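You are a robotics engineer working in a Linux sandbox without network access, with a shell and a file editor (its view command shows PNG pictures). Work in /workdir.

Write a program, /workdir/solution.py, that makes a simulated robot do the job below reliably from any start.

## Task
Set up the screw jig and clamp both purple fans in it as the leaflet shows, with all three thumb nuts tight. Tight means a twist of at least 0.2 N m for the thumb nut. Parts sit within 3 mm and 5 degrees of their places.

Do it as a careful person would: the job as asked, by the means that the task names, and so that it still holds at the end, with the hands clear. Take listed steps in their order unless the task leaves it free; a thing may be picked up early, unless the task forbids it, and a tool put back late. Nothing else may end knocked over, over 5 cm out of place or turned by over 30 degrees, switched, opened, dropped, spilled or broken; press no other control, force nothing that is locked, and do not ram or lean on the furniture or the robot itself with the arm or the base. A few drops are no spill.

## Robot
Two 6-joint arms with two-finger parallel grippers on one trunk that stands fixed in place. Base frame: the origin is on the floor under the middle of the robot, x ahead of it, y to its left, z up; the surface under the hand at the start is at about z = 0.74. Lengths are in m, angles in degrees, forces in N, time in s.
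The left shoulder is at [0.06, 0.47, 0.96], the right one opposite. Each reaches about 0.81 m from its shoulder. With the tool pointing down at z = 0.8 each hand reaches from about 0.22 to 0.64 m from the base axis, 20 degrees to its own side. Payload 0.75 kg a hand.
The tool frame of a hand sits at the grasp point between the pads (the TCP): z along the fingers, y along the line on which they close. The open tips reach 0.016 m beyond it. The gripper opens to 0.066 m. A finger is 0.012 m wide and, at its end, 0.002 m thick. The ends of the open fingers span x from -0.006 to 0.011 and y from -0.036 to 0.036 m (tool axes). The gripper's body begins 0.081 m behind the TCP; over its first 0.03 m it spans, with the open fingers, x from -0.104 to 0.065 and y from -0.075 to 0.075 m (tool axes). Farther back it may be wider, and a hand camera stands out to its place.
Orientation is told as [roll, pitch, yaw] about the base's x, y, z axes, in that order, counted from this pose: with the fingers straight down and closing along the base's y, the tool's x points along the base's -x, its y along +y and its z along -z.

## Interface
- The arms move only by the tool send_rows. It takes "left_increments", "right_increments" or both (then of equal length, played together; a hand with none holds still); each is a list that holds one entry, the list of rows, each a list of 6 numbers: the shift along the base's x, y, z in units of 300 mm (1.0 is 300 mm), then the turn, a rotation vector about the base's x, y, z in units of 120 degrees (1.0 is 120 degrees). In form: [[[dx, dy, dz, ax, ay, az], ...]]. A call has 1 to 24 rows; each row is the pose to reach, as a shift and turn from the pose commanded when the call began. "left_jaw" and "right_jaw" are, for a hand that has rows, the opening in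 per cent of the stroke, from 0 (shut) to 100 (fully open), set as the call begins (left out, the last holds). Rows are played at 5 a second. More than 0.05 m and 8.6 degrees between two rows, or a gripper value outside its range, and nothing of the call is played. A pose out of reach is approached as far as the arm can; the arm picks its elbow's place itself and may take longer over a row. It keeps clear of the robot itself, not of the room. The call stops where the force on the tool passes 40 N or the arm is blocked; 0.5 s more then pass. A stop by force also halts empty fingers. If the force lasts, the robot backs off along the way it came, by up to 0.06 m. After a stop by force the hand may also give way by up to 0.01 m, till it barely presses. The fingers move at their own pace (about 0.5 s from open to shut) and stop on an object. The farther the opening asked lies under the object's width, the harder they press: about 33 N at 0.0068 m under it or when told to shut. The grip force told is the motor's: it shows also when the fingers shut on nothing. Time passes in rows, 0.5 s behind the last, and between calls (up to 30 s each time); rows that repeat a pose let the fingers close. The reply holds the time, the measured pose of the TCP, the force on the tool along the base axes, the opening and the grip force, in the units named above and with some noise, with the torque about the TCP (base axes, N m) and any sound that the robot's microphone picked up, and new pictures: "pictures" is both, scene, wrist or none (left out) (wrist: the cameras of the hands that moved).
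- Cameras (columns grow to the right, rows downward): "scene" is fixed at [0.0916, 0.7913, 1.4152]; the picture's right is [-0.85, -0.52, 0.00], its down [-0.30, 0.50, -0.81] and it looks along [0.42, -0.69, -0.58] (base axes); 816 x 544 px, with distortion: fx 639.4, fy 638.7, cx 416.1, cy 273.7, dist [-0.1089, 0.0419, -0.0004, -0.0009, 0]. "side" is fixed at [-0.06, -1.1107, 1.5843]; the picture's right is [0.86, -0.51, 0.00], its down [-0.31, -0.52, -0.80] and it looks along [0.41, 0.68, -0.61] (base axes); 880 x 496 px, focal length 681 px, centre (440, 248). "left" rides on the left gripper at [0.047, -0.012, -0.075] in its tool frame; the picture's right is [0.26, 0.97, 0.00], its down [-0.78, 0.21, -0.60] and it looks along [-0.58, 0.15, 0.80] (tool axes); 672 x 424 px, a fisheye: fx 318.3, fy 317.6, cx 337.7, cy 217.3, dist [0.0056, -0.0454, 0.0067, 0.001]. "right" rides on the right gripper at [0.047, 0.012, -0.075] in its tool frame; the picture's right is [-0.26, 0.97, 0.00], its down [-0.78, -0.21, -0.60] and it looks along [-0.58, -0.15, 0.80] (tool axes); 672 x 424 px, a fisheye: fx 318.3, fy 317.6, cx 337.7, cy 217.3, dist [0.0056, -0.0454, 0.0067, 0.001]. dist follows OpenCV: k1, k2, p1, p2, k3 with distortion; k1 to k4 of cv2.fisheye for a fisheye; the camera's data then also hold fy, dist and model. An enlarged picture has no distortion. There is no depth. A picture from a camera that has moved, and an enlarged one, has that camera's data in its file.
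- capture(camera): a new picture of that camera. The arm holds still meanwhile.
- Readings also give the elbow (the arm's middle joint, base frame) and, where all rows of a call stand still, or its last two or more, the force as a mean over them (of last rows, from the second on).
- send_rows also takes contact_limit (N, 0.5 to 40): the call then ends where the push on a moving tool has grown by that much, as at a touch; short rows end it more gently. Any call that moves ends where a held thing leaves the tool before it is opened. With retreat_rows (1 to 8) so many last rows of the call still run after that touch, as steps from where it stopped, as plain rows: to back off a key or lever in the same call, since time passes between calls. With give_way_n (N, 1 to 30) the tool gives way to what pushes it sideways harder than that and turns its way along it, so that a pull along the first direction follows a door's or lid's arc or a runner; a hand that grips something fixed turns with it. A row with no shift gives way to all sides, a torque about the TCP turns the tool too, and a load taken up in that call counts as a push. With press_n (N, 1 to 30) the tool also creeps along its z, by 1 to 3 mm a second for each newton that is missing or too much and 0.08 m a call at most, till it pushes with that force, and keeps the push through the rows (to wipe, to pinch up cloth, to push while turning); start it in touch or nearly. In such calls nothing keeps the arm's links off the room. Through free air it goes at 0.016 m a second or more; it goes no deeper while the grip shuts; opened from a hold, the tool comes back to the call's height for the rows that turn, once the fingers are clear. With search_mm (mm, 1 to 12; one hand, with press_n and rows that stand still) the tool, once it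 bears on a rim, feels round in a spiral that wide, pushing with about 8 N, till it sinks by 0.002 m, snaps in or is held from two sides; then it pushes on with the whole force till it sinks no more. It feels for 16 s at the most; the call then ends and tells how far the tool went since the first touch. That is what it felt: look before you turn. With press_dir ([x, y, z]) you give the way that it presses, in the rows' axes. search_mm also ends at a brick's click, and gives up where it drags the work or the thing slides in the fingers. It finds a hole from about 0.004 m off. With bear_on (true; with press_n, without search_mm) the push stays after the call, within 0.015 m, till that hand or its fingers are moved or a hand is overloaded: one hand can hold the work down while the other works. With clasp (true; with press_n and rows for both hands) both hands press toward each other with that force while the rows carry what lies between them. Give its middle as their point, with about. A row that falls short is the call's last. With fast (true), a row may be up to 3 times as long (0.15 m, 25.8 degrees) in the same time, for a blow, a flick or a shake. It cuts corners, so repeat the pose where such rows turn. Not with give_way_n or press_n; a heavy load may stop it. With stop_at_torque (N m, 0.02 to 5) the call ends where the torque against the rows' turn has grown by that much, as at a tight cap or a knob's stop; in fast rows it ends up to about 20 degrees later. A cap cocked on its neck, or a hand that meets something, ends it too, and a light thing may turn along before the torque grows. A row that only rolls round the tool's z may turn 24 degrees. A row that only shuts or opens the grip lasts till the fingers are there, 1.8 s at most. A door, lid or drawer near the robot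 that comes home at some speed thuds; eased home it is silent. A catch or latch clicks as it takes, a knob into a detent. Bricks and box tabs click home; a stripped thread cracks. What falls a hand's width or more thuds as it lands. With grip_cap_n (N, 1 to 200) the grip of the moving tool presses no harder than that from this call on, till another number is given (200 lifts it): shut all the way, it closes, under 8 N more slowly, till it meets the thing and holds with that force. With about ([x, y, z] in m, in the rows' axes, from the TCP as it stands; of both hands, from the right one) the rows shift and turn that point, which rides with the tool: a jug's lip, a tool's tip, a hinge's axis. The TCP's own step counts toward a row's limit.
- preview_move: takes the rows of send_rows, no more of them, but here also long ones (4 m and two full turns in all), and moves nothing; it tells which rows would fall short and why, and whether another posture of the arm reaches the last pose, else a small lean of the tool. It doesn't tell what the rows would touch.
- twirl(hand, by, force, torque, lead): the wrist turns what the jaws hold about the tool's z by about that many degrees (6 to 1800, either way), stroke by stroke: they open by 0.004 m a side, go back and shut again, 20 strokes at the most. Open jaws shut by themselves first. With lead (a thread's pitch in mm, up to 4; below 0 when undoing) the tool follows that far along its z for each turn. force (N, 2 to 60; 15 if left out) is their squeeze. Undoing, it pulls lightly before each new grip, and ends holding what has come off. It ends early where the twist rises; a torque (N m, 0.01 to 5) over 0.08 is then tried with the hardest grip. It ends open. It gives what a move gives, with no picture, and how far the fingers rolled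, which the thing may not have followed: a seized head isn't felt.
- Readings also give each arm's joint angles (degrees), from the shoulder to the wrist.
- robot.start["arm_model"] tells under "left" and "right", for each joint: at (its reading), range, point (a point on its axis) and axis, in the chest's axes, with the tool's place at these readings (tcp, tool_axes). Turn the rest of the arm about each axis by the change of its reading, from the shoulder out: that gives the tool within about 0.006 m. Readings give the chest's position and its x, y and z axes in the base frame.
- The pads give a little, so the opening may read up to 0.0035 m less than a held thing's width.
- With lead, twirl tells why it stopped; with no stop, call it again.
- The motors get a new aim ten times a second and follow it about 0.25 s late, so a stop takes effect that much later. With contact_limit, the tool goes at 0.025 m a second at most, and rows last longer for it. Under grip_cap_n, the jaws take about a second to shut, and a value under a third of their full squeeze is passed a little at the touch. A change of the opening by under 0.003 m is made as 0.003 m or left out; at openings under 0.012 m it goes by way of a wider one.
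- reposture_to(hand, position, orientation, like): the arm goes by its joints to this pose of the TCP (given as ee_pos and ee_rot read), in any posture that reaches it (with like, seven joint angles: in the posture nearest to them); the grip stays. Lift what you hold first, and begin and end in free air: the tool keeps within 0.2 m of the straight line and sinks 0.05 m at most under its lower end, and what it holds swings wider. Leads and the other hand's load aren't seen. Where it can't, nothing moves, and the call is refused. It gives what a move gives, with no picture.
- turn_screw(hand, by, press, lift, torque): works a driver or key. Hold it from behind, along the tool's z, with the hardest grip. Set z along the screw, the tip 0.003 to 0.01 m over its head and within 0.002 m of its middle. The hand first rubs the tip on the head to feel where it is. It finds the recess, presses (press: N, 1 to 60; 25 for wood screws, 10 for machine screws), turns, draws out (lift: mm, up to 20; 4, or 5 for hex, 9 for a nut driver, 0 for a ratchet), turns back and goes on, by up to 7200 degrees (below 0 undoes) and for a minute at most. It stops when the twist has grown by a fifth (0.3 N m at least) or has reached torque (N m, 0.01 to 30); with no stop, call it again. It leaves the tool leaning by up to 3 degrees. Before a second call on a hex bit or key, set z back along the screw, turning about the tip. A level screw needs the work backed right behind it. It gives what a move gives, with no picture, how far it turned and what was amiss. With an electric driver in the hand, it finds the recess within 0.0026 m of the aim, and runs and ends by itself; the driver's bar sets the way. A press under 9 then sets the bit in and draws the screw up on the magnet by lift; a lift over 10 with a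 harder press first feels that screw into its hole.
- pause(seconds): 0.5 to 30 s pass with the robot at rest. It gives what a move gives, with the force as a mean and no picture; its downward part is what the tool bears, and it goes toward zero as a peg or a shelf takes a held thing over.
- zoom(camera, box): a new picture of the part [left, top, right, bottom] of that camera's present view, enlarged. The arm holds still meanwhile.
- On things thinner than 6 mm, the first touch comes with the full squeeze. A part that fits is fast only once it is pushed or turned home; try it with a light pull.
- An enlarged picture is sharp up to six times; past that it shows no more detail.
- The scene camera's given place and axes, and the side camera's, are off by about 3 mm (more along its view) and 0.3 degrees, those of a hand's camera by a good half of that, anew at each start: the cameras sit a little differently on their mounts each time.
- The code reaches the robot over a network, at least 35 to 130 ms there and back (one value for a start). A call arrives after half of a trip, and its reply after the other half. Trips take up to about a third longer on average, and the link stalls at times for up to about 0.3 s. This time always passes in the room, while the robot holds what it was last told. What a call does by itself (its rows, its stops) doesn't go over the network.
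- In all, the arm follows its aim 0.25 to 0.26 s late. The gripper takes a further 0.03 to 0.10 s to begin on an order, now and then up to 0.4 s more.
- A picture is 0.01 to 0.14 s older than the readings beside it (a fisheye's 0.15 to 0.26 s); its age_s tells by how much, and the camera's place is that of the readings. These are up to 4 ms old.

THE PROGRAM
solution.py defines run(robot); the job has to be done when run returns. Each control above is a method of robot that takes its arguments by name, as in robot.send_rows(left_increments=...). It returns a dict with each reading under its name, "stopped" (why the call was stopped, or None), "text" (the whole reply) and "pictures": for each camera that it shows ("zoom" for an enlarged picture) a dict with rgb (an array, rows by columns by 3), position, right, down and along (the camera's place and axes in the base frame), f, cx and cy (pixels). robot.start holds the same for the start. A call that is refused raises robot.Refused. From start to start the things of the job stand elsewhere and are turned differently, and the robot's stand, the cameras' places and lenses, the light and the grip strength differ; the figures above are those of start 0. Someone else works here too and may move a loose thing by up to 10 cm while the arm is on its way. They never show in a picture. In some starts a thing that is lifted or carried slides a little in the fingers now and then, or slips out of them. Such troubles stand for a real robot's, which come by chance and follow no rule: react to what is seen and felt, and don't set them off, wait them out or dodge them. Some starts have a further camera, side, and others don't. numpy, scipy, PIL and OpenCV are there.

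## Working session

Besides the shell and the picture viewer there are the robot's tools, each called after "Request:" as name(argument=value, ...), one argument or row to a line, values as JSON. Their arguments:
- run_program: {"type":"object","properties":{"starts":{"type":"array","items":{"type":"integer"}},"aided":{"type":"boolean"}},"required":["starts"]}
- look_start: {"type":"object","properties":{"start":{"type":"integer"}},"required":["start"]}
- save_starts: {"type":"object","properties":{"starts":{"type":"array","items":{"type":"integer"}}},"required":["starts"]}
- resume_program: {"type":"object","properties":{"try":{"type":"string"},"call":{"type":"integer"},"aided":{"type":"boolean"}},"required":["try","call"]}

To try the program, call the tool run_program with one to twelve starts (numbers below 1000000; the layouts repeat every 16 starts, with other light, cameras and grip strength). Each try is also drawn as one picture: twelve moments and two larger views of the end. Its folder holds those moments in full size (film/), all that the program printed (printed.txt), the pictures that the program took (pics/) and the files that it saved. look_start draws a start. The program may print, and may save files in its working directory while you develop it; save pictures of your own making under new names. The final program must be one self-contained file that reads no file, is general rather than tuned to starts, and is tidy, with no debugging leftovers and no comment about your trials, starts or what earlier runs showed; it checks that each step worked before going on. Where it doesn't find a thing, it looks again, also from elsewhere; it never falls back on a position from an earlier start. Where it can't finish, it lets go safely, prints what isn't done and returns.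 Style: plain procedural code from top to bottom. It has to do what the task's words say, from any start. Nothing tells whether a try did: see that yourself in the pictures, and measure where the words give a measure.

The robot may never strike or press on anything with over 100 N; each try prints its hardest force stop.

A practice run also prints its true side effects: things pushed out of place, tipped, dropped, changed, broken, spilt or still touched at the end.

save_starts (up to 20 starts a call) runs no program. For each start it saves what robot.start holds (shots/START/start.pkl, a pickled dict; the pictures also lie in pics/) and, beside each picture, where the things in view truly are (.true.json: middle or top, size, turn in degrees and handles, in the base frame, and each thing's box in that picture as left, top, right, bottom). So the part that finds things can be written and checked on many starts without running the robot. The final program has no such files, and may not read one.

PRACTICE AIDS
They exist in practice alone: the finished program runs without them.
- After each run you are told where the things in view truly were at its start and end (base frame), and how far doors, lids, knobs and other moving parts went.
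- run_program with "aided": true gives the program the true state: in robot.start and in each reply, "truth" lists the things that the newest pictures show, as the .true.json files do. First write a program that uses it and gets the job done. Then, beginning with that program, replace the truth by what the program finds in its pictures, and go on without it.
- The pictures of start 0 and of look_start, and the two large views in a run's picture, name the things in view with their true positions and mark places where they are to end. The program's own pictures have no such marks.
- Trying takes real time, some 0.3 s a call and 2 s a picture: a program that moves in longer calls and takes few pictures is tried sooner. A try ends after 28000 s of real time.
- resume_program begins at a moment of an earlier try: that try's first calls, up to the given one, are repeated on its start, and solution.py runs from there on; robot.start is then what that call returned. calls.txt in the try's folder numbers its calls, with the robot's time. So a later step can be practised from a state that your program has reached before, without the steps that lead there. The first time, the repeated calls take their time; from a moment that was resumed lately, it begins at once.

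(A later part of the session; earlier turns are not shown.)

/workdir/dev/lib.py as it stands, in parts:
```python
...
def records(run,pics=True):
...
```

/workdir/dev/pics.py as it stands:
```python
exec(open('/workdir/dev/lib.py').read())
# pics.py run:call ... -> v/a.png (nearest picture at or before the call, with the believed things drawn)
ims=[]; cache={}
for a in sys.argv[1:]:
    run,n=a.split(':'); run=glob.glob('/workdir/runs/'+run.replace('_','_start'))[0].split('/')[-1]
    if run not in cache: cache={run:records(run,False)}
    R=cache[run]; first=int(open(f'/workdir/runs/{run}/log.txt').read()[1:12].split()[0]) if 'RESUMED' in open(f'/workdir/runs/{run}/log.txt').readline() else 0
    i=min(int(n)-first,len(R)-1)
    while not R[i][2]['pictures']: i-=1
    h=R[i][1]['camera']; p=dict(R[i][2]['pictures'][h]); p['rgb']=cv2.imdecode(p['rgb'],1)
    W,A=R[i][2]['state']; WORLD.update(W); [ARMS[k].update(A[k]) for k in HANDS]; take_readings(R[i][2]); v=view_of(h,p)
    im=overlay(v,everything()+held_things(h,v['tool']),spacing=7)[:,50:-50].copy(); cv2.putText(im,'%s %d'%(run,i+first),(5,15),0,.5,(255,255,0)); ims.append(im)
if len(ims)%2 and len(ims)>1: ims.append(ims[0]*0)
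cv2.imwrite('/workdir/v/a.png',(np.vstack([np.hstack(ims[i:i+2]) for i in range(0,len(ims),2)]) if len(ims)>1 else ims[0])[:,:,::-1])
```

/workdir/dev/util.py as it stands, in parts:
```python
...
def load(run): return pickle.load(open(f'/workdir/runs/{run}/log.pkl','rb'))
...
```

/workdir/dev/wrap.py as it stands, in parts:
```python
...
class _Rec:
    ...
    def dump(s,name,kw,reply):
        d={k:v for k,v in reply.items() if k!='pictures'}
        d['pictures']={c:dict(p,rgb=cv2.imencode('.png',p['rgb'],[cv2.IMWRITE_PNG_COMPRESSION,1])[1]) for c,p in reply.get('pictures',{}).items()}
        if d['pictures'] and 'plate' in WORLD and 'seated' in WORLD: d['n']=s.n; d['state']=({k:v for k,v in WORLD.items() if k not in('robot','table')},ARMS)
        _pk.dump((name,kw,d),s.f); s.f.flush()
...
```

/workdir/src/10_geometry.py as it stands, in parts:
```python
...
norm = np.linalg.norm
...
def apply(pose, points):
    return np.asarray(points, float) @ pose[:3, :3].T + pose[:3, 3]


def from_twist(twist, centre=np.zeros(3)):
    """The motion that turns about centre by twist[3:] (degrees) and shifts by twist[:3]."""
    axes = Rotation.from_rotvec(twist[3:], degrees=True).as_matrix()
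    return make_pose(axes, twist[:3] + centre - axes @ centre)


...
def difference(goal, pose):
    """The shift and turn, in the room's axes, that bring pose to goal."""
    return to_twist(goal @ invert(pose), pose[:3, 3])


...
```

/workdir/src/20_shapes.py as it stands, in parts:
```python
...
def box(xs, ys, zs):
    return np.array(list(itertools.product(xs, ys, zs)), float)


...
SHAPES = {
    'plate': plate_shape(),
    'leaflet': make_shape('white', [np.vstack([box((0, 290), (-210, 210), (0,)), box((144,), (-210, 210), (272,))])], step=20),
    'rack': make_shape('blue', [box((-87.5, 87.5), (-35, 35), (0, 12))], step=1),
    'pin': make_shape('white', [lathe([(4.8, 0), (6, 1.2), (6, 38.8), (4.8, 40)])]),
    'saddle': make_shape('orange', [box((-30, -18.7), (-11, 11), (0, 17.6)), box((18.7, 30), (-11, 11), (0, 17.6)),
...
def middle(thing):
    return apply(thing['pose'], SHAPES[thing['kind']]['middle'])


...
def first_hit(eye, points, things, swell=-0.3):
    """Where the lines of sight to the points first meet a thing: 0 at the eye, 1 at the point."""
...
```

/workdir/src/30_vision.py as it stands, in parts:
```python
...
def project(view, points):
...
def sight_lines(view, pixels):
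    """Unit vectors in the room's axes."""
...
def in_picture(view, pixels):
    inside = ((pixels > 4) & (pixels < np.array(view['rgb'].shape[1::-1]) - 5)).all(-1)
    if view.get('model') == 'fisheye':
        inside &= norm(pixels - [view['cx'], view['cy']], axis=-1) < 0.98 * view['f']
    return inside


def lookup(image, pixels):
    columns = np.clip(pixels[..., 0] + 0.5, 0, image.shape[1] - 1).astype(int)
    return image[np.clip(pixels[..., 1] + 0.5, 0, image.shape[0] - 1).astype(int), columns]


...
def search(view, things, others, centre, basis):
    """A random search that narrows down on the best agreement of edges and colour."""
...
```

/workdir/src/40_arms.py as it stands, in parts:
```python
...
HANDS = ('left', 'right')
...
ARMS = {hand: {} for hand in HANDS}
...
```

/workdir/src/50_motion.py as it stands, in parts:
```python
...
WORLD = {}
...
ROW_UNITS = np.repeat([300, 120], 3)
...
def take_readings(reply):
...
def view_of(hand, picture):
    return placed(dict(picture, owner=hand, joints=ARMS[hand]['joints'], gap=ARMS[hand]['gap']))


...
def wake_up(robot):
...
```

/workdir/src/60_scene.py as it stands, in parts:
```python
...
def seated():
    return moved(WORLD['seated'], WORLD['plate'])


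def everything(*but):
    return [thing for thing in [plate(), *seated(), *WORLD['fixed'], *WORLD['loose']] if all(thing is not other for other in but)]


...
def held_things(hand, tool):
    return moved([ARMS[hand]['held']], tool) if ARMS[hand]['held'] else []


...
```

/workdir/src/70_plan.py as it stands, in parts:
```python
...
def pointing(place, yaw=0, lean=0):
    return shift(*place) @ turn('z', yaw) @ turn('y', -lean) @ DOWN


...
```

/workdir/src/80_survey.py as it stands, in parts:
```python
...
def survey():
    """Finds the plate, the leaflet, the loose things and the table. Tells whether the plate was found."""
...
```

```bash
cd /workdir && for s in 6 11; do echo "== $s"; grep -v "lock \|settle\| near \|slide\| way " runs/023_start$s/log.txt | sed -n 1,75p | cut -c1-170; done
```

```text
== 6
[38 60]   identify pin 1.48 [364.3 -56.  760. ] [0. 0. 1.] None
[38 60]   noticed pin [364.3 -56.  760. ] [0. 0. 1.]
[38 60]   identify pin 1.55 [ 331.5 -102.9  760. ] [0. 0. 1.] None
[38 60]   noticed pin [ 331.5 -102.9  760. ] [0. 0. 1.]
[38 60]   identify bush 1.33 [328.8 -41.7 749.8] [0. 0. 1.] None
[38 60]   noticed bush [328.8 -41.7 749.8] [0. 0. 1.]
[38 60]   identify pin 1.39 [332.6  30.  760. ] [0. 0. 1.] None
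[38 60]   noticed pin [332.6  30.  760. ] [0. 0. 1.]
[38 60]   identify tail stop 1.59 [ 471.5 -412.3  749.8] [0. 0. 1.] None
[38 60]   noticed tail stop [ 471.5 -412.3  749.8] [0. 0. 1.]
[38 60]   identify clamp bar 1.66 [ 520.4 -324.3  744. ] [0. 0. 1.] None
[38 60]   noticed clamp bar [ 520.4 -324.3  744. ] [0. 0. 1.]
[38 60]   identify nut 1.64 [ 497.4 -463.2  748. ] [0. 0. 1.] None
[38 60]   noticed nut [ 497.4 -463.2  748. ] [0. 0. 1.]
[38 60]   identify nut 1.57 [ 342.3 -423.1  748. ] [0. 0. 1.] None
[38 60]   noticed nut [ 342.3 -423.1  748. ] [0. 0. 1.]
[38 60]   identify bush 1.36 [472.3 218.7 749.8] [0. 0. 1.] None
[38 60]   noticed bush [472.3 218.7 749.8] [0. 0. 1.]
[38 60]   identify bush 1.26 [392.  356.1 749.8] [0. 0. 1.] None
[38 60]   noticed bush [392.  356.1 749.8] [0. 0. 1.]
[38 60]   identify bridge 1.58 [ 501.1 -248.7  745. ] [0. 0. 1.] None
[38 60]   noticed bridge [ 501.1 -248.7  745. ] [0. 0. 1.]
[38 60]   identify sleeve 1.51 [ 397.8 -289.6  756.2] [0. 0. 1.] None
[38 60]   noticed sleeve [ 397.8 -289.6  756.2] [0. 0. 1.]
[38 60]   identify sleeve 1.56 [ 572.9 -375.9  756.2] [0. 0. 1.] None
[38 60]   noticed sleeve [ 572.9 -375.9  756.2] [0. 0. 1.]
[38 60]   identify saddle 1.62 [ 327.8 -170.8  748.8] [0. 0. 1.] None
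[38 60]   noticed saddle [ 327.8 -170.8  748.8] [0. 0. 1.]
[38 60]   identify saddle 1.54 [ 561.4 -542.6  748.8] [0. 0. 1.] None
[38 60]   noticed saddle [ 561.4 -542.6  748.8] [0. 0. 1.]
[38 60]   identify pin 1.5 [465.8 329.5 760. ] [0. 0. 1.] None
[38 60]   noticed pin [465.8 329.5 760. ] [0. 0. 1.]
[38 60]   identify fan 1.46 [609.6 288.9 760.7] [0.1 0.  1. ] None
[38 60]   noticed fan [609.6 288.9 760.7] [0.1 0.  1. ]
[38 60]   identify fan 1.39 [589.9 152.6 760.7] [0.1 0.  1. ] None
[38 60]   noticed fan [589.9 152.6 760.7] [0.1 0.  1. ]
[38 60]   identify bush 1.38 [335.5 174.  749.8] [0. 0. 1.] None
[38 60]   noticed bush [335.5 174.  749.8] [0. 0. 1.]
[38 60]   identify rack 1.65 [404.  239.2 746. ] [0. 0. 1.] None
[38 60]   noticed rack [404.  239.2 746. ] [0. 0. 1.]
[38 60]   identify nut 1.57 [ 692.3 -306.9  748. ] [0. 0. 1.] None
[38 60]   noticed nut [ 692.3 -306.9  748. ] [0. 0. 1.]
[38 60] MARK pin
[38 60]   plan right 1.51 True [ -1.1   0.   38.6   0.  -30.    0. ] [332.6  30.  740. ] [ 599.2 -176.1  746. ] False
[43 88]   locate 0.97 89 1.37 1.0 [-0.1 -1.   0.6  0.1  0.   0. ]
[43 88]   identify pin 1.37 [332.5  29.  760. ] [0. 0. 1.] None
[47 94]   gripped 10.6 [-0.8 -0.6 -1.1 -0.3 -0.1 -0.2]
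[49 96]   held 0.96 79 [ 0.8  0.5  0.5 -0.5 -0.3  0.3]
[51 101]   held 1.0 84 [-0.2 -0.1  0.3  0.1  0.  -0.1]
[57 107]   held 0.93 40 [ 0.7 -0.3 -0.3  0.4  1.9 -0.2]
[57 107]   home True [-0.7 -0.2  0.   1.1 -1.2  0.2] 1.54
[61 112]   check pin 0.82 70 0.2 0.21
[64 116]   check pin 0.92 35 0.29 0.46
[68 124]   check pin 0.62 13 0.17 0.71
[68 124]   seeking pin [ 599. -176.  758.] 0
[72 131]   identify pin 1.05 [ 587.1 -180.3  778. ] [0. 0. 1.] None
[72 131]   identify pin 1.48 [397.8 -56.3 764. ] [-1.  0.  0.] None
[72 131]   noticed pin [397.8 -56.3 764. ] [-1.  0.  0.]
[72 131] MARK pin
[72 131]   plan right 10.96 True [ -8.7   0.   36.2   0.  -55.    0. ] [399.3 -36.3 764. ] [ 599. -176.  746.] False
[76 144]   locate 0.66 61 1.41 1.0 [-0.7  7.2  1.7  0.1  0.   0.4]
[76 144]   identify pin 1.4 [397.1 -48.6 764. ] [-1.  0.  0.] None
[76 144]   refit pin [364.3 -56.  760. ] [364.2 -56.4 760. ] 0.53 1.0
[76 144]   refit pin [ 331.5 -102.9  760. ] [ 331.4 -103.3  760. ] 0.16 0.59
[76 144]   identify pin 1.26 [394.3 -89.5 764. ] [-1.  0.  0.] None
[80 151]   gripped 0.0 [ 0.  -1.1  1.   0.3  0.  -0.2]
[84 155]   identify pin 1.39 [396.8 -68.2 768.6] [-1.   0.  -0.2] True
[84 155] MARK pin
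[84 155]   plan right 18.17 False [12.6  0.  30.7  0.  55.   0. ] [398.5 -29.2 764. ] [450. -80. 758.] False
[88 168]   locate 0.64 66 1.44 1.0 [-1.7  2.4  0.8  0.1  0.   0.1]
[88 168]   identify pin 1.38 [395.5 -46.6 764. ] [-1.  0.  0.] None
[88 168]   identify pin 1.35 [393.1 -82.1 764. ] [-1.  0.  0.] None
[88 168]   identify pin 1.37 [574.3 -74.  764. ] [-1.  0.  0.] None
[88 168]   identify pin 1.03 [462.3  57.9 764. ] [-1.  0.  0.] None
[92 178]   gripped 0.0 [-1.1 -0.4  1.2 -0.8 -0.2 -0.4]
== 11
[44 71]   identify bush 1.54 [345.8 253.8 749.8] [0. 0. 1.] None
[44 71]   noticed bush [345.8 253.8 749.8] [0. 0. 1.]
[44 71]   identify pin 1.5 [520.7 207.4 760. ] [0. 0. 1.] None
[44 71]   noticed pin [520.7 207.4 760. ] [0. 0. 1.]
[44 71]   identify saddle 1.61 [260.2 -19.  748.8] [0. 0. 1.] None
[44 71]   noticed saddle [260.2 -19.  748.8] [0. 0. 1.]
[44 71]   identify nut 1.54 [ 310.9 -135.6  748. ] [0. 0. 1.] None
[44 71]   noticed nut [ 310.9 -135.6  748. ] [0. 0. 1.]
[44 71]   identify bush 1.47 [429.8 209.3 749.8] [0. 0. 1.] None
[44 71]   noticed bush [429.8 209.3 749.8] [0. 0. 1.]
[44 71]   identify bush 1.47 [563.  231.6 749.8] [0. 0. 1.] None
[44 71]   noticed bush [563.  231.6 749.8] [0. 0. 1.]
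[44 71]   identify pin 1.55 [398.  237.8 760. ] [0. 0. 1.] None
[44 71]   noticed pin [398.  237.8 760. ] [0. 0. 1.]
[44 71]   identify pin 1.28 [299.6 260.4 760. ] [0. 0. 1.] None
[44 71]   noticed pin [299.6 260.4 760. ] [0. 0. 1.]
[44 71]   identify saddle 1.61 [ 285.4 -312.8  748.8] [0. 0. 1.] None
[44 71]   noticed saddle [ 285.4 -312.8  748.8] [0. 0. 1.]
[44 71]   identify rack 1.67 [302.3 377.7 746. ] [0. 0. 1.] None
[44 71]   noticed rack [302.3 377.7 746. ] [0. 0. 1.]
[44 71]   identify sleeve 1.48 [ 332.5 -385.5  756.2] [0. 0. 1.] None
[44 71]   noticed sleeve [ 332.5 -385.5  756.2] [0. 0. 1.]
[44 71]   identify sleeve 1.12 [380.5 450.9 750. ] [-1.  0.  0.] None
[44 71]   identify sleeve 1.54 [ 358.7 -229.2  756.2] [0. 0. 1.] None
[44 71]   noticed sleeve [ 358.7 -229.2  756.2] [0. 0. 1.]
[44 71]   identify nut 1.62 [ 538.6 -397.5  748. ] [0. 0. 1.] None
[44 71]   noticed nut [ 538.6 -397.5  748. ] [0. 0. 1.]
[44 71]   identify tail stop 1.63 [ 470.6 -281.4  749.8] [0. 0. 1.] None
[44 71]   noticed tail stop [ 470.6 -281.4  749.8] [0. 0. 1.]
[44 71]   identify nut 1.08 [412.8 321.5 754.1] [-1.  0.  0.] None
[44 71]   identify nut 1.13 [417.7 311.6 754.1] [-1.  0.  0.] None
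[44 71]   identify sleeve 1.16 [417.  319.1 750. ] [-1.  0.  0.] None
[44 71]   noticed sleeve [417.  319.1 750. ] [-1.  0.  0.]
[44 71]   identify nut 1.09 [379.1 445.9 754.1] [-1.  0.  0.] None
[44 71]   identify fan 1.45 [460.1 475.6 760.7] [0.1 0.  1. ] None
[44 71]   noticed fan [460.1 475.6 760.7] [0.1 0.  1. ]
[44 71]   identify bridge 1.65 [ 511.3 -126.4  745. ] [0. 0. 1.] None
[44 71]   noticed bridge [ 511.3 -126.4  745. ] [0. 0. 1.]
[44 71]   identify clamp bar 1.66 [ 490.2 -181.7  744. ] [0. 0. 1.] None
[44 71]   noticed clamp bar [ 490.2 -181.7  744. ] [0. 0. 1.]
[44 71]   identify bush 1.32 [237.9 383.2 749.8] [0. 0. 1.] None
[44 71]   noticed bush [237.9 383.2 749.8] [0. 0. 1.]
[44 71]   identify nut 1.55 [ 668.4 -229.6  748. ] [0. 0. 1.] None
[44 71]   noticed nut [ 668.4 -229.6  748. ] [0. 0. 1.]
[44 71]   identify nut 1.32 [ 361.  -221.8  754.1] [-1.  0.  0.] None
[44 71]   identify fan 1.56 [501.2 325.4 760.7] [0.1 0.  1. ] None
[44 71]   identify fan 1.57 [501.1 324.9 760.7] [0.1 0.  1. ] None
[44 71]   identify fan 1.56 [501.  325.9 760.7] [0.1 0.  1. ] None
[44 71]   identify fan 1.52 [499.3 325.3 760.7] [0.1 0.  1. ] None
[44 71]   identify fan 1.51 [500.8 325.1 760.7] [0.1 0.  1. ] None
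[44 71]   identify nut 1.04 [416.6 317.5 754.1] [-1.  0.  0.] None
[44 71]   identify fan 1.07 [512.  308.6 760.7] [0.1 0.  1. ] None
[44 71] MARK pin
[44 71]   plan left 3.23 True [ -2.5   0.   38.2   0.  -40.    0. ] [520.7 207.4 740. ] [564.8 -38.2 746. ] False
[47 102]   locate 0.94 95 1.6 1.0 [ 0.2 -1.1  0.4  0.1 -0.1  0. ]
[47 102]   refit sleeve [417.  319.1 750. ] [417.5 321.3 750. ] 0.48 1.0
[47 102]   identify fan 1.07 [588.  345.3 760.7] [0.1 0.  1. ] None
[47 102]   identify pin 1.0 [389.8 415.3 757.3] [-1.  0.  0.] None
[51 109]   gripped 10.6 [ 0.3 -0.3  1.5 -0.4  0.6  0.3]
[53 111]   held 0.99 97 [-0.9  0.3 -0.9 -0.3  0.2  0.2]
[56 117]   held 0.99 101 [-0.  -0.   0.2  0.1 -0.1 -0. ]
[64 131]   held 0.95 62 [-0.5  0.1  0.2  0.   0.2 -0. ]
[64 131]   home True [ 0.6 -0.  -1.4  0.7  0.5  0.6] 1.38
[68 135]   check pin 0.89 83 1.12 0.99
[68 135] MARK pin
[68 135]   plan left 1.41 True [ -1.1   0.   38.6   0.  -30.    0. ] [398.  237.8 740. ] [490.9 -41.4 746. ] False
[71 142]   locate 0.96 89 1.63 1.0 [-1.5 -0.7  0.2  0.1  0.  -0. ]
[71 142]   identify nut 1.04 [417.7 317.8 748. ] [0. 0. 1.] None
[71 142]   identify pin 1.47 [472.3 168.4 764. ] [-1.  0.  0.] None
[71 142]   noticed pin [472.3 168.4 764. ] [-1.  0.  0.]
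[71 142]   identify fan 1.38 [499.5 326.6 760.7] [0.1 0.  1. ] None
[71 142]   noticed fan [499.5 326.6 760.7] [0.1 0.  1. ]
[75 150]   gripped 10.6 [-0.2 -0.8  1.2 -0.4  0.1 -0.2]
[77 151]   held 0.97 94 [ 0.2  0.3 -1.1 -0.3  0.6  0.2]
[80 158]   held 0.98 83 [-0.1 -0.   0.3  0.1 -0.2 -0. ]
```

```bash
cd /workdir && python3 dev/pics.py 023_6:61 023_6:76 023_2:50 023_11:71
```

```text
(no output)
```

View /workdir/v/a.png

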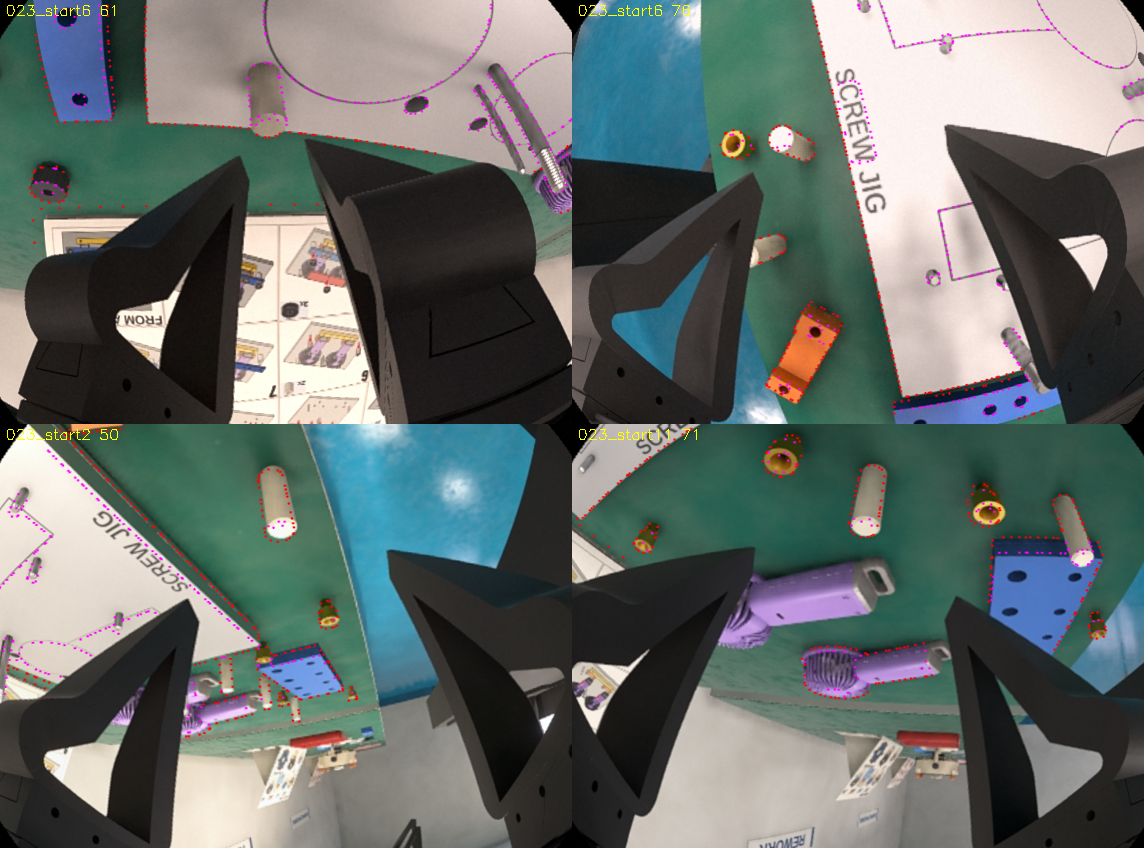

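```bash
cd /workdir && cat > dev/h2.py <<'E'
exec(open('/workdir/dev/lib.py').read())
import pickle
def state_view(R,i):
    h=R[i][1]['camera']; p=dict(R[i][2]['pictures'][h]); p['rgb']=cv2.imdecode(p['rgb'],1)
    W,A=R[i][2]['state']; WORLD.update(W); [ARMS[k].update(A[k]) for k in HANDS]; take_readings(R[i][2]); return view_of(h,p)
def inside(view,thing,others,swell=-1.2):
    eye=view['pose'][:3,3]; c=project(view,apply(thing['pose'],SHAPES[thing['kind']]['cloud'])); lo,hi=c.min(0),c.max(0)
    px=np.stack(np.meshgrid(*np.linspace(lo,hi,24).T),-1).reshape(-1,2); pts=eye+sight_lines(view,px)
    own=first_hit(eye,pts,[thing],swell); ok=np.isfinite(own)&in_picture(view,px)&np.isinf(first_hit(eye,pts,view['hand'],2))&(first_hit(eye,pts,others,2)>=own-6)
    return px[ok]
if __name__=='__main__':
  out={}
  for run in sorted(glob.glob('runs/02[23]_*')):
    run=run.split('/')[-1]; R=records(run,False); data={}
    idx=[i for i,r in enumerate(R) if r[0]=='capture' and 'state' in r[2]]
    for i in idx[:70:1]+idx[70::3]:
        v=state_view(R,i); sm=cv2.GaussianBlur(v['rgb'],(0,0),0.8)
        pts=apply(WORLD['plate'],box(np.linspace(-130,130,14),np.linspace(-85,115,10),(0,))); px=project(v,pts); eye=v['pose'][:3,3]
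        ok=in_picture(v,px)&(first_hit(eye,pts,everything()[1:]+v['hand']+held_things(v['owner'],v['tool']),3)>1)
        if ok.sum()>15: data.setdefault((v['owner'],'plate'),[]).append((i,lookup(sm,px[ok])))
        if i>30:
          for t in WORLD['loose']+seated():
            if norm(middle(t)-eye)<300:
                px=inside(v,t,[o for o in everything() if norm(o['pose']-t['pose'])>0.01 and o['kind']!='plate']+held_things(v['owner'],v['tool']))
                if len(px)>40: data.setdefault((v['owner'],t['kind']+('' if 'rest' in t else '*')),[]).append((i,lookup(sm,px[::len(px)//40])))
        pts=box(np.linspace(250,700,14),np.linspace(-500,500,20),(740,)); px=project(v,pts)
        ok=in_picture(v,px)&(first_hit(eye,pts,everything()+v['hand']+held_things(v['owner'],v['tool']),5)>1)&(norm(pts-eye,axis=1)<400)
        if ok.sum()>15: data.setdefault((v['owner'],'table'),[]).append((i,lookup(sm,px[ok])))
    out[run]=data; print(run,flush=True)
  pickle.dump(out,open('dev/colours.pkl','wb'))
E
time python3 dev/h2.py | tr '\n' ' '
cat > dev/h3.py <<'E'
import pickle,numpy as np
np.set_printoptions(precision=2,suppress=True,linewidth=200)
D=pickle.load(open('dev/colours.pkl','rb'))
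for run,d in D.items():
    for h in ('left','right'):
        if (h,'plate') not in d: continue
        m=np.array([np.median(c[c.max(1)<250],0) for i,c in d[h,'plate'] if (c.max(1)<250).sum()>5]); ch=m/m[:,1:2]
        s='%s %s plate V %3.0f-%3.0f R/G %.3f+-%.3f B/G %.3f+-%.3f'%(run[2:],h[0],*np.percentile(m[:,1],[5,95]),ch[:,0].mean(),ch[:,0].std(),ch[:,2].mean(),ch[:,2].std())
        for k in ('pin','pin*','sleeve'):
            if (h,k) in d:
                p=np.array([np.median(c,0) for i,c in d[h,k]]); q=p/p[:,1:2]/ch.mean(0)
                s+=' | %s V %3.0f-%3.0f r %.2f-%.2f b %.2f-%.2f'%(k,*np.percentile(p[:,1],[10,90]),*np.percentile(q[:,0],[10,90]),*np.percentile(q[:,2],[10,90]))
        print(s)
E
python3 dev/h3.py
```

```text
022_start0 022_start3 022_start4 022_start8 023_start1 023_start10 023_start11 023_start12 023_start13 023_start14 023_start15 023_start2 023_start5 023_start6 023_start7 023_start9 2_start0 l plate V 145-226 R/G 0.993+-0.031 B/G 1.062+-0.076 | pin V 153-175 r 0.99-1.00 b 0.87-0.89 | pin* V  99-148 r 0.99-1.24 b 0.87-1.50
2_start0 r plate V 148-214 R/G 0.995+-0.006 B/G 1.036+-0.014 | pin V 103-113 r 0.95-1.00 b 0.87-0.88 | pin* V  86-147 r 1.03-1.06 b 0.89-1.00 | sleeve V 126-180 r 0.96-1.00 b 0.93-0.94
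2_start3 l plate V 157-212 R/G 1.030+-0.013 B/G 1.008+-0.017 | pin V 121-121 r 0.91-0.91 b 0.87-0.87 | pin* V  88-174 r 1.01-1.06 b 0.90-0.99
2_start3 r plate V 163-214 R/G 1.041+-0.006 B/G 1.006+-0.019 | pin V 137-158 r 0.99-1.02 b 0.88-0.90 | pin* V 109-172 r 1.02-1.05 b 0.89-1.00 | sleeve V 134-167 r 0.97-0.99 b 0.92-0.95
2_start4 l plate V 176-239 R/G 1.015+-0.006 B/G 0.993+-0.009 | pin V 124-205 r 1.00-1.06 b 0.88-1.17 | pin* V 132-208 r 1.00-1.06 b 0.90-0.99 | sleeve V 107-158 r 0.73-1.01 b 0.91-1.00
2_start4 r plate V 154-210 R/G 1.019+-0.010 B/G 1.004+-0.022 | pin* V  58-159 r 1.03-1.08 b 0.90-1.01 | sleeve V 122-157 r 0.97-0.99 b 0.95-0.99
2_start8 l plate V 177-235 R/G 0.934+-0.010 B/G 1.036+-0.016 | pin V 138-159 r 0.95-1.01 b 0.89-0.95 | pin* V 103-168 r 1.00-1.05 b 0.91-0.98 | sleeve V  99-138 r 0.95-0.97 b 0.96-0.98
2_start8 r plate V 170-239 R/G 1.000+-0.009 B/G 0.999+-0.020 | pin V 144-144 r 1.00-1.00 b 0.88-0.88 | pin* V  73-189 r 1.02-1.11 b 0.90-1.06 | sleeve V 125-131 r 0.97-0.98 b 0.94-0.94
3_start1 l plate V 155-230 R/G 1.011+-0.005 B/G 0.989+-0.010 | pin V 111-144 r 0.98-1.00 b 0.88-0.91 | pin* V  88-126 r 0.99-1.05 b 0.90-1.03 | sleeve V 142-142 r 1.00-1.00 b 0.95-0.95
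3_start1 r plate V 172-214 R/G 0.990+-0.006 B/G 1.000+-0.014 | pin V 134-142 r 0.99-1.00 b 0.87-0.87 | pin* V  99-162 r 1.02-1.05 b 0.89-1.14 | sleeve V 134-164 r 0.92-1.00 b 0.91-0.96
3_start10 l plate V 173-245 R/G 0.996+-0.003 B/G 0.977+-0.017 | pin V 124-246 r 0.98-1.01 b 0.90-1.02 | pin* V 115-168 r 1.02-1.05 b 0.90-1.01 | sleeve V 126-152 r 0.98-1.03 b 0.93-0.95
3_start10 r plate V 184-238 R/G 0.978+-0.003 B/G 0.981+-0.005 | pin V 143-231 r 0.99-1.02 b 0.94-1.02 | pin* V 137-165 r 1.02-1.05 b 0.90-0.96 | sleeve V  81-188 r 0.98-1.03 b 0.91-0.98
3_start11 l plate V 169-211 R/G 1.028+-0.005 B/G 0.983+-0.004 | pin V 142-213 r 0.99-1.01 b 0.95-1.01 | pin* V 118-154 r 1.03-1.05 b 0.91-0.94 | sleeve V 114-114 r 0.99-0.99 b 0.97-0.97
3_start11 r plate V 213-232 R/G 1.048+-0.006 B/G 0.977+-0.004
3_start12 l plate V 163-232 R/G 1.006+-0.005 B/G 1.043+-0.011 | pin V 101-116 r 0.96-1.01 b 0.87-0.90 | pin* V 102-149 r 1.01-1.05 b 0.88-0.97
3_start12 r plate V 166-216 R/G 1.008+-0.006 B/G 1.043+-0.023 | pin V 138-149 r 0.99-1.01 b 0.87-0.89 | pin* V  94-166 r 1.01-1.05 b 0.89-1.11 | sleeve V 101-153 r 0.66-0.99 b 0.88-0.95
3_start13 l plate V 163-242 R/G 0.999+-0.009 B/G 0.955+-0.015 | pin V 133-180 r 0.93-0.98 b 0.87-0.89 | pin* V 101-166 r 1.02-1.06 b 0.90-0.98
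3_start13 r plate V 206-246 R/G 1.025+-0.078 B/G 0.936+-0.135 | pin* V  95-228 r 0.99-1.18 b 0.62-1.02 | sleeve V 177-247 r 0.94-0.97 b 0.96-1.05
3_start14 l plate V 197-238 R/G 0.954+-0.010 B/G 1.014+-0.013 | pin V 166-208 r 0.97-1.01 b 0.91-0.92 | pin* V 120-205 r 1.00-1.05 b 0.91-0.99 | sleeve V 175-175 r 0.96-0.96 b 0.97-0.97
3_start14 r plate V 184-219 R/G 0.986+-0.006 B/G 1.006+-0.016 | pin V 118-118 r 0.99-0.99 b 0.86-0.86 | pin* V 120-154 r 1.00-1.05 b 0.90-1.01 | sleeve V 142-180 r 0.95-1.00 b 0.93-0.96
3_start15 l plate V 158-215 R/G 1.005+-0.004 B/G 1.028+-0.009 | pin V 115-155 r 1.00-1.02 b 0.89-0.94 | pin* V  89-135 r 1.00-1.07 b 0.91-1.05 | sleeve V 139-139 r 0.99-0.99 b 0.97-0.97
3_start15 r plate V 163-229 R/G 0.985+-0.006 B/G 1.035+-0.017 | pin V 140-164 r 1.02-1.02 b 0.87-0.87 | pin* V 134-225 r 1.03-1.05 b 0.89-0.95 | sleeve V 137-197 r 0.96-0.99 b 0.94-0.95
3_start2 l plate V 196-230 R/G 1.058+-0.013 B/G 0.930+-0.004 | pin V 160-227 r 0.96-1.03 b 0.89-1.05
3_start2 r plate V 192-234 R/G 1.044+-0.009 B/G 0.951+-0.005 | pin V 124-250 r 0.95-1.01 b 0.98-1.05
3_start5 l plate V 148-226 R/G 1.034+-0.004 B/G 0.989+-0.006 | pin V 121-148 r 0.95-1.01 b 0.89-0.93 | pin* V  92-162 r 1.03-1.06 b 0.89-0.97 | sleeve V 109-136 r 0.97-1.02 b 0.93-0.95
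3_start5 r plate V 186-234 R/G 1.006+-0.005 B/G 1.011+-0.005 | pin* V 112-183 r 1.00-1.06 b 0.90-1.00 | sleeve V 135-151 r 0.98-1.00 b 0.91-0.94
3_start6 l plate V 214-241 R/G 1.015+-0.002 B/G 0.985+-0.004 | pin V 148-242 r 0.99-1.01 b 0.88-1.01
3_start6 r plate V 175-226 R/G 1.079+-0.004 B/G 0.971+-0.003 | pin V 121-222 r 0.97-1.04 b 0.86-1.01 | pin* V 116-199 r 1.04-1.05 b 0.91-0.92 | sleeve V 136-146 r 1.05-1.05 b 0.94-0.95
3_start7 r plate V 196-225 R/G 0.985+-0.004 B/G 0.995+-0.004
3_start9 l plate V 170-234 R/G 1.029+-0.004 B/G 0.988+-0.010 | pin V 118-141 r 0.98-1.02 b 0.87-0.90 | pin* V  93-184 r 1.00-1.07 b 0.89-1.03 | sleeve V 164-164 r 1.01-1.01 b 0.96-0.96
3_start9 r plate V 168-215 R/G 0.941+-0.005 B/G 1.023+-0.016 | pin V 146-146 r 1.02-1.02 b 0.86-0.86 | pin* V 101-152 r 1.04-1.05 b 0.89-1.03 | sleeve V 130-191 r 0.96-1.02 b 0.94-0.95
real	1m14.291s
user	1m14.267s
sys	0m1.587s
```

```bash
cd /workdir && awk -F'[][ ]' '$2>=78 && $2<=125' runs/023_start10/log.txt | cut -c1-170 | head -70; cat dev/g3.py; python3 dev/g3.py | cut -c1-220 | head -50
```

```text
[78 151]   lock left 0.95 270 1.48 0.45 [ 1.3  0.8 -0.3 -0.2  0.2 -0.4]
[78 151]   check pin 0.98 95 0.33 0.93
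[78 151] MARK pin
[78 151]   plan left 1.63 True [ -1.1   0.   38.6   0.  -30.    0. ] [300.  484.6 740. ] [490.1 -24.6 746. ] False
[78 151]   way left [-15.1, 0.0]
[82 160]   locate 0.97 89 1.61 1.0 [-0.6 -0.8  0.8  0.1  0.1  0. ]
[82 160]   refit bush [301.5 451.6 749.8] [297.  449.6 749.8] 1.18 1.0
[82 160]   refit pin [197.3 474.7 746. ] [198.4 474.2 746. ] 0.0 1.0
[84 164]   settle [-0.6  0.9 -1.1 -0.5  0.9 -0.2]
[85 166]   settle [ 0.6 -0.6 -0.1 -0.5  0.4 -0.1]
[86 166]   gripped 10.6 [ 0.8 -0.7 -0.1 -0.5  0.3 -0. ]
[88 168]   held 0.98 96 [ 0.8  0.4 -0.2 -0.5 -0.1  0.3]
[88 168]   way left [0.0]
[91 175]   lock left 0.88 540 0.96 0.13 [-0.6 -0.2 -0.5  0.1 -0.1  0.2]
[91 175]   held 0.98 48 [ 0.   0.   0.   0.  -0.2 -0. ]
[92 177]   near [  0.8  -1.2 -15.6   0.6  -0.8  -0. ]
[93 178]   near [  1.3  -0.5 -15.1   0.4  -0.4  -0.1]
[94 179]   slide 0 [ -1.6   1.9 -11.8   0.5   0.2   0.2] [-5.7  6.8  7.9]
[95 183]   slide 1 [ -2.6   2.5 -12.    0.8   0.7   0.1] [-0.5  2.6  8.4]
[96 187]   slide 2 [-0.6  0.3 -0.7  0.7  0.5  0.1] [ 6.6 -6.3  2.8]
[98 188]   held 0.0 0 [0. 0. 0. 0. 0. 0.]
[98 188]   home True [-0.6  0.7 -0.6  0.7  0.6  0.1] 0.75
[102 192]   lock left 0.88 502 0.41 0.49 [-0.2 -0.1  0.2 -0.  -0.   0. ]
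[102 192]   check pin 0.75 40 0.13 1.0
[102 192] MARK pin
[102 192]   plan left 1.37 True [  0.5   0.   38.4   0.  -20.    0. ] [255.4 434.5 740. ] [492.   24.8 746. ] False
[102 192]   way left [-5.0, 0.0]
[106 200]   locate 0.94 84 1.61 1.0 [ 0.5 -1.7  0.9  0.1  0.  -0. ]
[106 200]   refit bush [297.  449.6 749.8] [304.4 452.1 749.8] 1.2 1.0
[108 203]   settle [-1.   1.6  0.9 -0.4  0.8  0.1]
[109 203]   settle [ -0.    7.  -22.4  -0.4   0.8   0.2]
[110 205]   settle [  1.6   4.4 -23.5  -0.8   0.2   0.2]
[111 206]   settle [ -1.    2.7 -25.1  -0.4   0.8   0.2]
[112 207]   settle [ -1.6   1.7 -24.1  -0.3   0.8   0.1]
[113 209] MARK pin
[113 209]   plan left 4.28 True [  0.5   0.   38.4   0.  -20.    0. ] [208.  245.3 740. ] [492.   24.8 746. ] False
[113 209]   way left [0.0]
[117 219]   locate 0.92 76 1.51 1.0 [ 1.9  0.8  1.6 -0.   0.1 -0. ]
[119 223]   settle [ 0.1 -0.1 -9.7  0.2 -2.6  0.2]
[120 223]   settle [-0.1  0.1 -8.7  0.1 -2.5  0.2]
[121 224]   settle [ 0.1 -0.1 -8.6  0.1 -2.6  0.2]
[122 225]   settle [ 0.2 -0.3 -8.5  0.1 -2.6  0.2]
[123 226] MARK pin
[123 226]   plan left 4.45 True [ -1.1   0.   38.6   0.  -30.    0. ] [255.8 432.8 740. ] [492.   24.8 746. ] False
[123 226]   way left [0.0]
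exec(open('/workdir/dev/lib.py').read())
import re
o=pickle.load(open('runs/024_start10/prev.pkl','rb')); D=[]; last=None
for x,y,yaw,lean,zs,t in o:
    m=re.search(r"\(row (\d+): ([^;]*)",t); z=zs[int(m[1])-1] if m else 0
    if (y,yaw,lean)!=last: print('\n',(y,yaw,lean),end=' '); last=(y,yaw,lean)
    print(z,'' if not m or 'body' in m[2] else '?',end='')
    if not m or 'body' in m[2]: D.append((x,y,yaw,lean,z))
print()
for X,Z in itertools.product((150,160,170,180),(815,833,850)):
    SHAPES['stand']=make_shape('black',[box((X-150,X),(-600,600),(Z-80,Z))],step=50); s=[thing_at('stand',np.eye(4))]
    c=lambda x,y,yaw,lean,z:clearance(hand_things('left',pointing((x,y,z),yaw,lean),66),s,60)
    b=[c(*d) for d in D if d[4]]; f=[c(*d[:4],756) for d in D if not d[4]]
    print(X,Z,'blocked at clearance %.0f..%.0f'%(min(b),max(b)),'free from %.0f'%min(f))

 (235, 0, 0) 834 780 0 0 0 0 
 (235, -45, 0) 834 834 804 0 0 0 
 (235, -90, 0) 834 834 810 0 0 0 
 (235, -180, 0) 834 774 0 0 0 0 
 (235, 0, -20) 834 0 0 0 0 0 
 (235, 0, -40) 834 0 0 0 0 0 
 (235, 0, 20) 834 804 780 774 768 0 
 (235, -180, 20) 960 ?960 ?960 ?960 ?960 ?960 ?
 (235, -90, 20) 834 834 816 756 0 0 
 (470, 0, 0) 864 816 792 0 0 0 
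 (470, 0, -20) 870 0 0 0 0 0 
 (470, 0, 20) 870 870 846 828 780 ?780 ?
 (470, 90, 0) 900 870 840 798 0 0 
 (50, 0, 0) 834 780 0 0 0 0 
 (50, -90, 0) 834 834 810 0 0 0 
 (50, -60, 30) 834 834 822 798 762 0 
150 815 blocked at clearance 1..60 free from 14
150 833 blocked at clearance -8..52 free from 4
150 850 blocked at clearance -19..34 free from 2
160 815 blocked at clearance 1..60 free from 14
160 833 blocked at clearance -15..52 free from -4
160 850 blocked at clearance -24..34 free from -6
170 815 blocked at clearance 1..60 free from 7
170 833 blocked at clearance -17..52 free from -4
170 850 blocked at clearance -27..34 free from -16
180 815 blocked at clearance -3..60 free from -3
180 833 blocked at clearance -17..52 free from -4
180 850 blocked at clearance -33..34 free from -21
```

```bash
cd /workdir && python3 - <<'E'
import cv2,glob,numpy as np
fs=sorted(glob.glob('runs/023_start10/film/*')); print(fs)
a=cv2.imread('shots/10/pics/000_scene.png') if glob.glob('shots/10/pics/000_scene.png') else None
print(glob.glob('shots/10/pics/*'))
E
```

```text
['runs/023_start10/film/00_0s.png', 'runs/023_start10/film/01_25s.png', 'runs/023_start10/film/02_60s.png', 'runs/023_start10/film/03_110s.png', 'runs/023_start10/film/04_157s.png', 'runs/023_start10/film/05_197s.png', 'runs/023_start10/film/06_282s.png', 'runs/023_start10/film/07_366s.png', 'runs/023_start10/film/08_532s.png', 'runs/023_start10/film/09_702s.png', 'runs/023_start10/film/10_929s.png', 'runs/023_start10/film/11_999s.png']
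['shots/10/pics/000_scene.png', 'shots/10/pics/000_left.json', 'shots/10/pics/000_left.png', 'shots/10/pics/000_side.true.json', 'shots/10/pics/000_scene.json', 'shots/10/pics/000_scene.true.json', 'shots/10/pics/000_right.true.json', 'shots/10/pics/000_right.png', 'shots/10/pics/000_left.true.json', 'shots/10/pics/000_side.json', 'shots/10/pics/000_right.json', 'shots/10/pics/000_side.png']
```

View /workdir/shots/10/pics/000_scene.png

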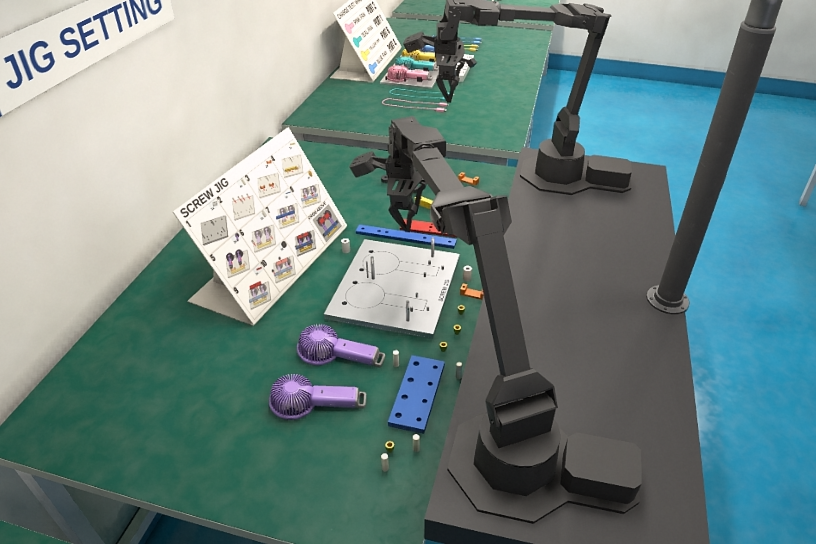

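View /workdir/shots/10/pics/000_side.png

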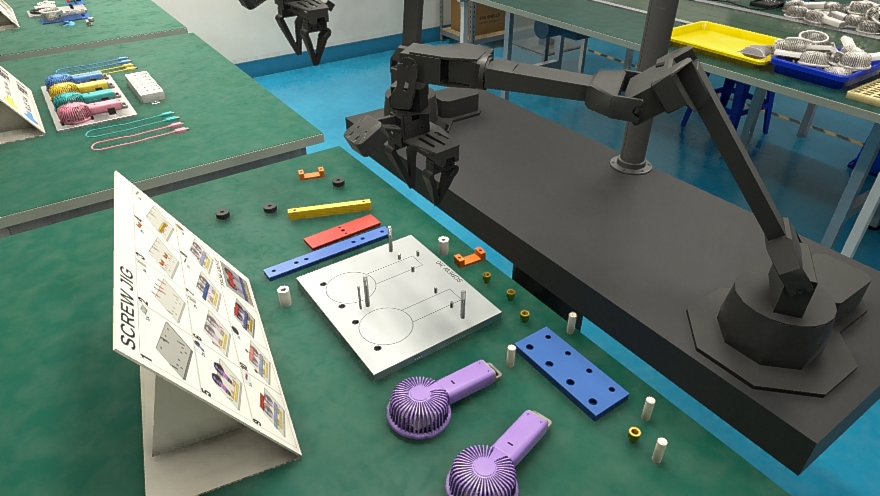

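```bash
cd /workdir && python3 - <<'E'
exec(open('/workdir/dev/lib.py').read())
R=records('023_start10',False)
for i in (109,110,119,120):
    print(i,[l for l in R[i][2]['text'].split('\n') if not l.startswith(('left','right','chest','clock'))][:4], R[i][2]['left_ee_pos'],R[i][2]['left_ee_rot'],R[i][2]['left_ft_force'],R[i][2]['left_joint angles'])
for s in range(16):
    T=json.load(open(f'shots/{s}/pics/000_scene.true.json')); T=T if isinstance(T,list) else T.get('things',T)
    print(s,[(t['name'][:6],[int(1000*v) for v in t['centre'][:2]]) for t in T if t['centre'][0]<0.27])
E
```

```text
109 [] [0.2391, 0.4166, 0.8023] [-0.2, -21.3, 79.2] [-0.5, -1.3, 2.9] [37.0, 2.5, 0.0, 151.0, -30.3, 40.2, 141.9]
110 [] [0.2374, 0.4193, 0.8036] [0.4, -21.5, 79.1] [0.5, -2.1, 0.8] [36.7, 2.2, 0.0, 151.1, -30.0, 40.8, 141.1]
119 [] [0.1996, 0.2401, 0.8112] [-0.6, -21.3, -149.0] [0.5, -0.2, 2.2] [43.8, 10.1, 0.0, 135.4, 29.4, 44.9, -128.3]
120 [] [0.1998, 0.24, 0.8106] [-0.7, -21.2, -149.0] [1.5, -0.4, 1.8] [43.8, 10.3, 0.0, 135.4, 29.4, 44.7, -128.3]
0 []
1 []
2 []
3 []
4 []
5 [('locati', [257, 470]), ('locati', [242, 504])]
6 []
7 [('guide ', [241, 291]), ('guide ', [254, 363])]
8 []
9 []
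10 [('locati', [196, 235]), ('guide ', [242, 171]), ('locati', [236, 424]), ('guide ', [224, 114]), ('guide ', [228, 50]), ('handle', [212, -22]), ('spacer', [238, -75])]
11 [('locati', [237, 212]), ('guide ', [250, 405]), ('handle', [267, 3])]
12 [('guide ', [266, 520]), ('locati', [265, 215])]
13 []
14 []
15 []
```

```bash
cd /workdir && cat > dev/h4.py <<'E'
exec(open('/workdir/dev/lib.py').read())
say=lambda *a:None
class Rp(Replay):
    def __getattr__(s,name):
        def call(**kw):
            s.n+=1
            if s.n>=len(s.R):
                for k,v in kw.items():
                    if 'incr' in k:
                        r=np.array(v[0])*ROW_UNITS; P=[np.eye(4)]+[from_twist(x) for x in r]
                        for a,b,x,y in zip(P,P[1:],np.vstack([np.zeros(6),r]),r): d=difference(b,a); print(d,norm(d[:3]),norm(d[3:]),norm((y-x)[3:]))
                raise SystemExit
            return s.R[s.n][2]
        return call
rb=Rp('023_start7'); wake_up(rb); survey()
E
python3 dev/h4.py | head -24
cat > dev/h5.py <<'E'
exec(open('/workdir/dev/lib.py').read())
import re
o=pickle.load(open('runs/024_start10/prev.pkl','rb')); D=[]
for x,y,yaw,lean,zs,t in o:
    m=re.search(r"\(row (\d+): ([^;]*)",t); z=zs[int(m[1])-1] if m else 0
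    if not m or 'body' in m[2]: D.append((x,y,yaw,lean,z))
from scipy.optimize import differential_evolution
def room(p,tool):
    X,Z,Z2,X2,r0,r1,r2,r3=p
    pts=apply(tool,[(0,0,0),(0,25,-40),(0,-25,-40),(0,50,-90),(0,-50,-90),(45,0,-88),(-75,0,-120)]); r=np.array([r0,r1,r1,r2,r2,r3,r3])
    own=np.abs(np.abs(pts[:,1])-470)<130
    return (np.hypot(np.maximum(pts[:,0]-np.where(own,X2,X),0),np.maximum(pts[:,2]-np.where(own,Z2,Z),0))-r).min()
T=[(pointing((x,y,z or 756),yaw,lean),pointing((x,y,z+6),yaw,lean) if z else None) for x,y,yaw,lean,z in D]
def cost(p):
    c=0
    for t,u in T:
        c+=max(room(p,t),0)**2+0.2*min(room(p,u),0)**2 if u is not None else 0.2*min(room(p,t),0)**2
    return c
r=differential_evolution(cost,[(140,190),(800,850),(820,900),(140,190),(0,60),(0,60),(0,60),(0,60)],maxiter=40,popsize=10,seed=0); print(r.x,r.fun)
print([round(room(r.x,t)) for t,u in T if u is not None]); print([round(room(r.x,t)) for t,u in T if u is None])
E
python3 dev/h5.py
```

```text
[151.23 824.48 877.43 145.83  35.37  53.76  45.29  34.38] 218.6873353098472
[-5, -5, -5, 5, 1, -5, 1, -3, -5, -5, -5, -5, -5, -15, -12, -11, 4, -7, -1, -1, -3, -10, -6, -5, -1, -17, -3, 2, -6, 6, -10, -5, 0, -5, -5, -5, 1, -3, -10, -6, -5, 4, 0]
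[-4, 14, 32, 52, 12, 31, 51, -1, 17, 36, 15, 19, 27, 40, 9, 29, 48, 67, 86, 13, 33, 53, 73, 93, 22, 16, 35, 15, 35, 55, 8, 28, 48, 68, 88, 19, 39, -4, 14, 32, 52, -1, 17, 36, 18]
```

```bash
cd /workdir && cat runs/023_start7/printed.txt; tail -3 runs/023_start7/log.txt; tail -4 runs/023_start7/calls.txt | cut -c1-300; python3 - <<'E'
exec(open('/workdir/dev/lib.py').read())
R=records('023_start7',False)
print(len(R),[(r[0][:4],len(list(r[1].values())[0][0]) if r[0]=='send_rows' else '') for r in R[20:]])
E
python3 dev/h4.py 2>&1 | tail -5
```

```text
Not done: the job stopped at a refused call (row 5 steps farther than a row can; nothing moved)
[14 18]   lock left 0.99 127 0.41 0.0 [ 0.3 -0.8 -0.  -0.1  0.1  0. ]
[28 37]   way right [0.0]
[29 40] real 75.23 cpu 7.32 MB 170
26 30.7 s capture
27 37.4 s send_rows
28 37.5 s capture
29 40.4 s send_rows
30 [('capt', ''), ('send', 7), ('capt', ''), ('send', 7), ('capt', ''), ('send', 5), ('capt', ''), ('send', 10), ('capt', ''), ('send', 11)]
```

```bash
cd /workdir && sed -i 's/s.n>=len(s.R)/s.n>=29/' dev/h4.py && python3 dev/h4.py 2>&1 | head -24
```

```text
[ 5.92 35.73 -4.77 -2.22 -0.13  0.47] 36.53432351771871 2.2738459060360308 2.2738459060360308
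[-1.27 35.24 -8.81 -2.17 -0.18  0.35] 36.34657666139356 2.2004182983865963 2.2004187508577244
[ -7.7   33.07 -12.25  -2.15  -0.42   0.2 ] 36.09425530165596 2.1942530381533034 2.194265903870453
[-13.93  29.72 -15.28  -2.1   -0.64   0.05] 36.202950090045896 2.1907940769667027 2.190855781133078
[-15.95  30.63 -41.97  -2.02  -0.84  -0.09] 54.35002492407995 2.189063080343441 2.1892379316999944
[0. 0. 0. 0. 0. 0.] 0.0 0.0 0.0
```

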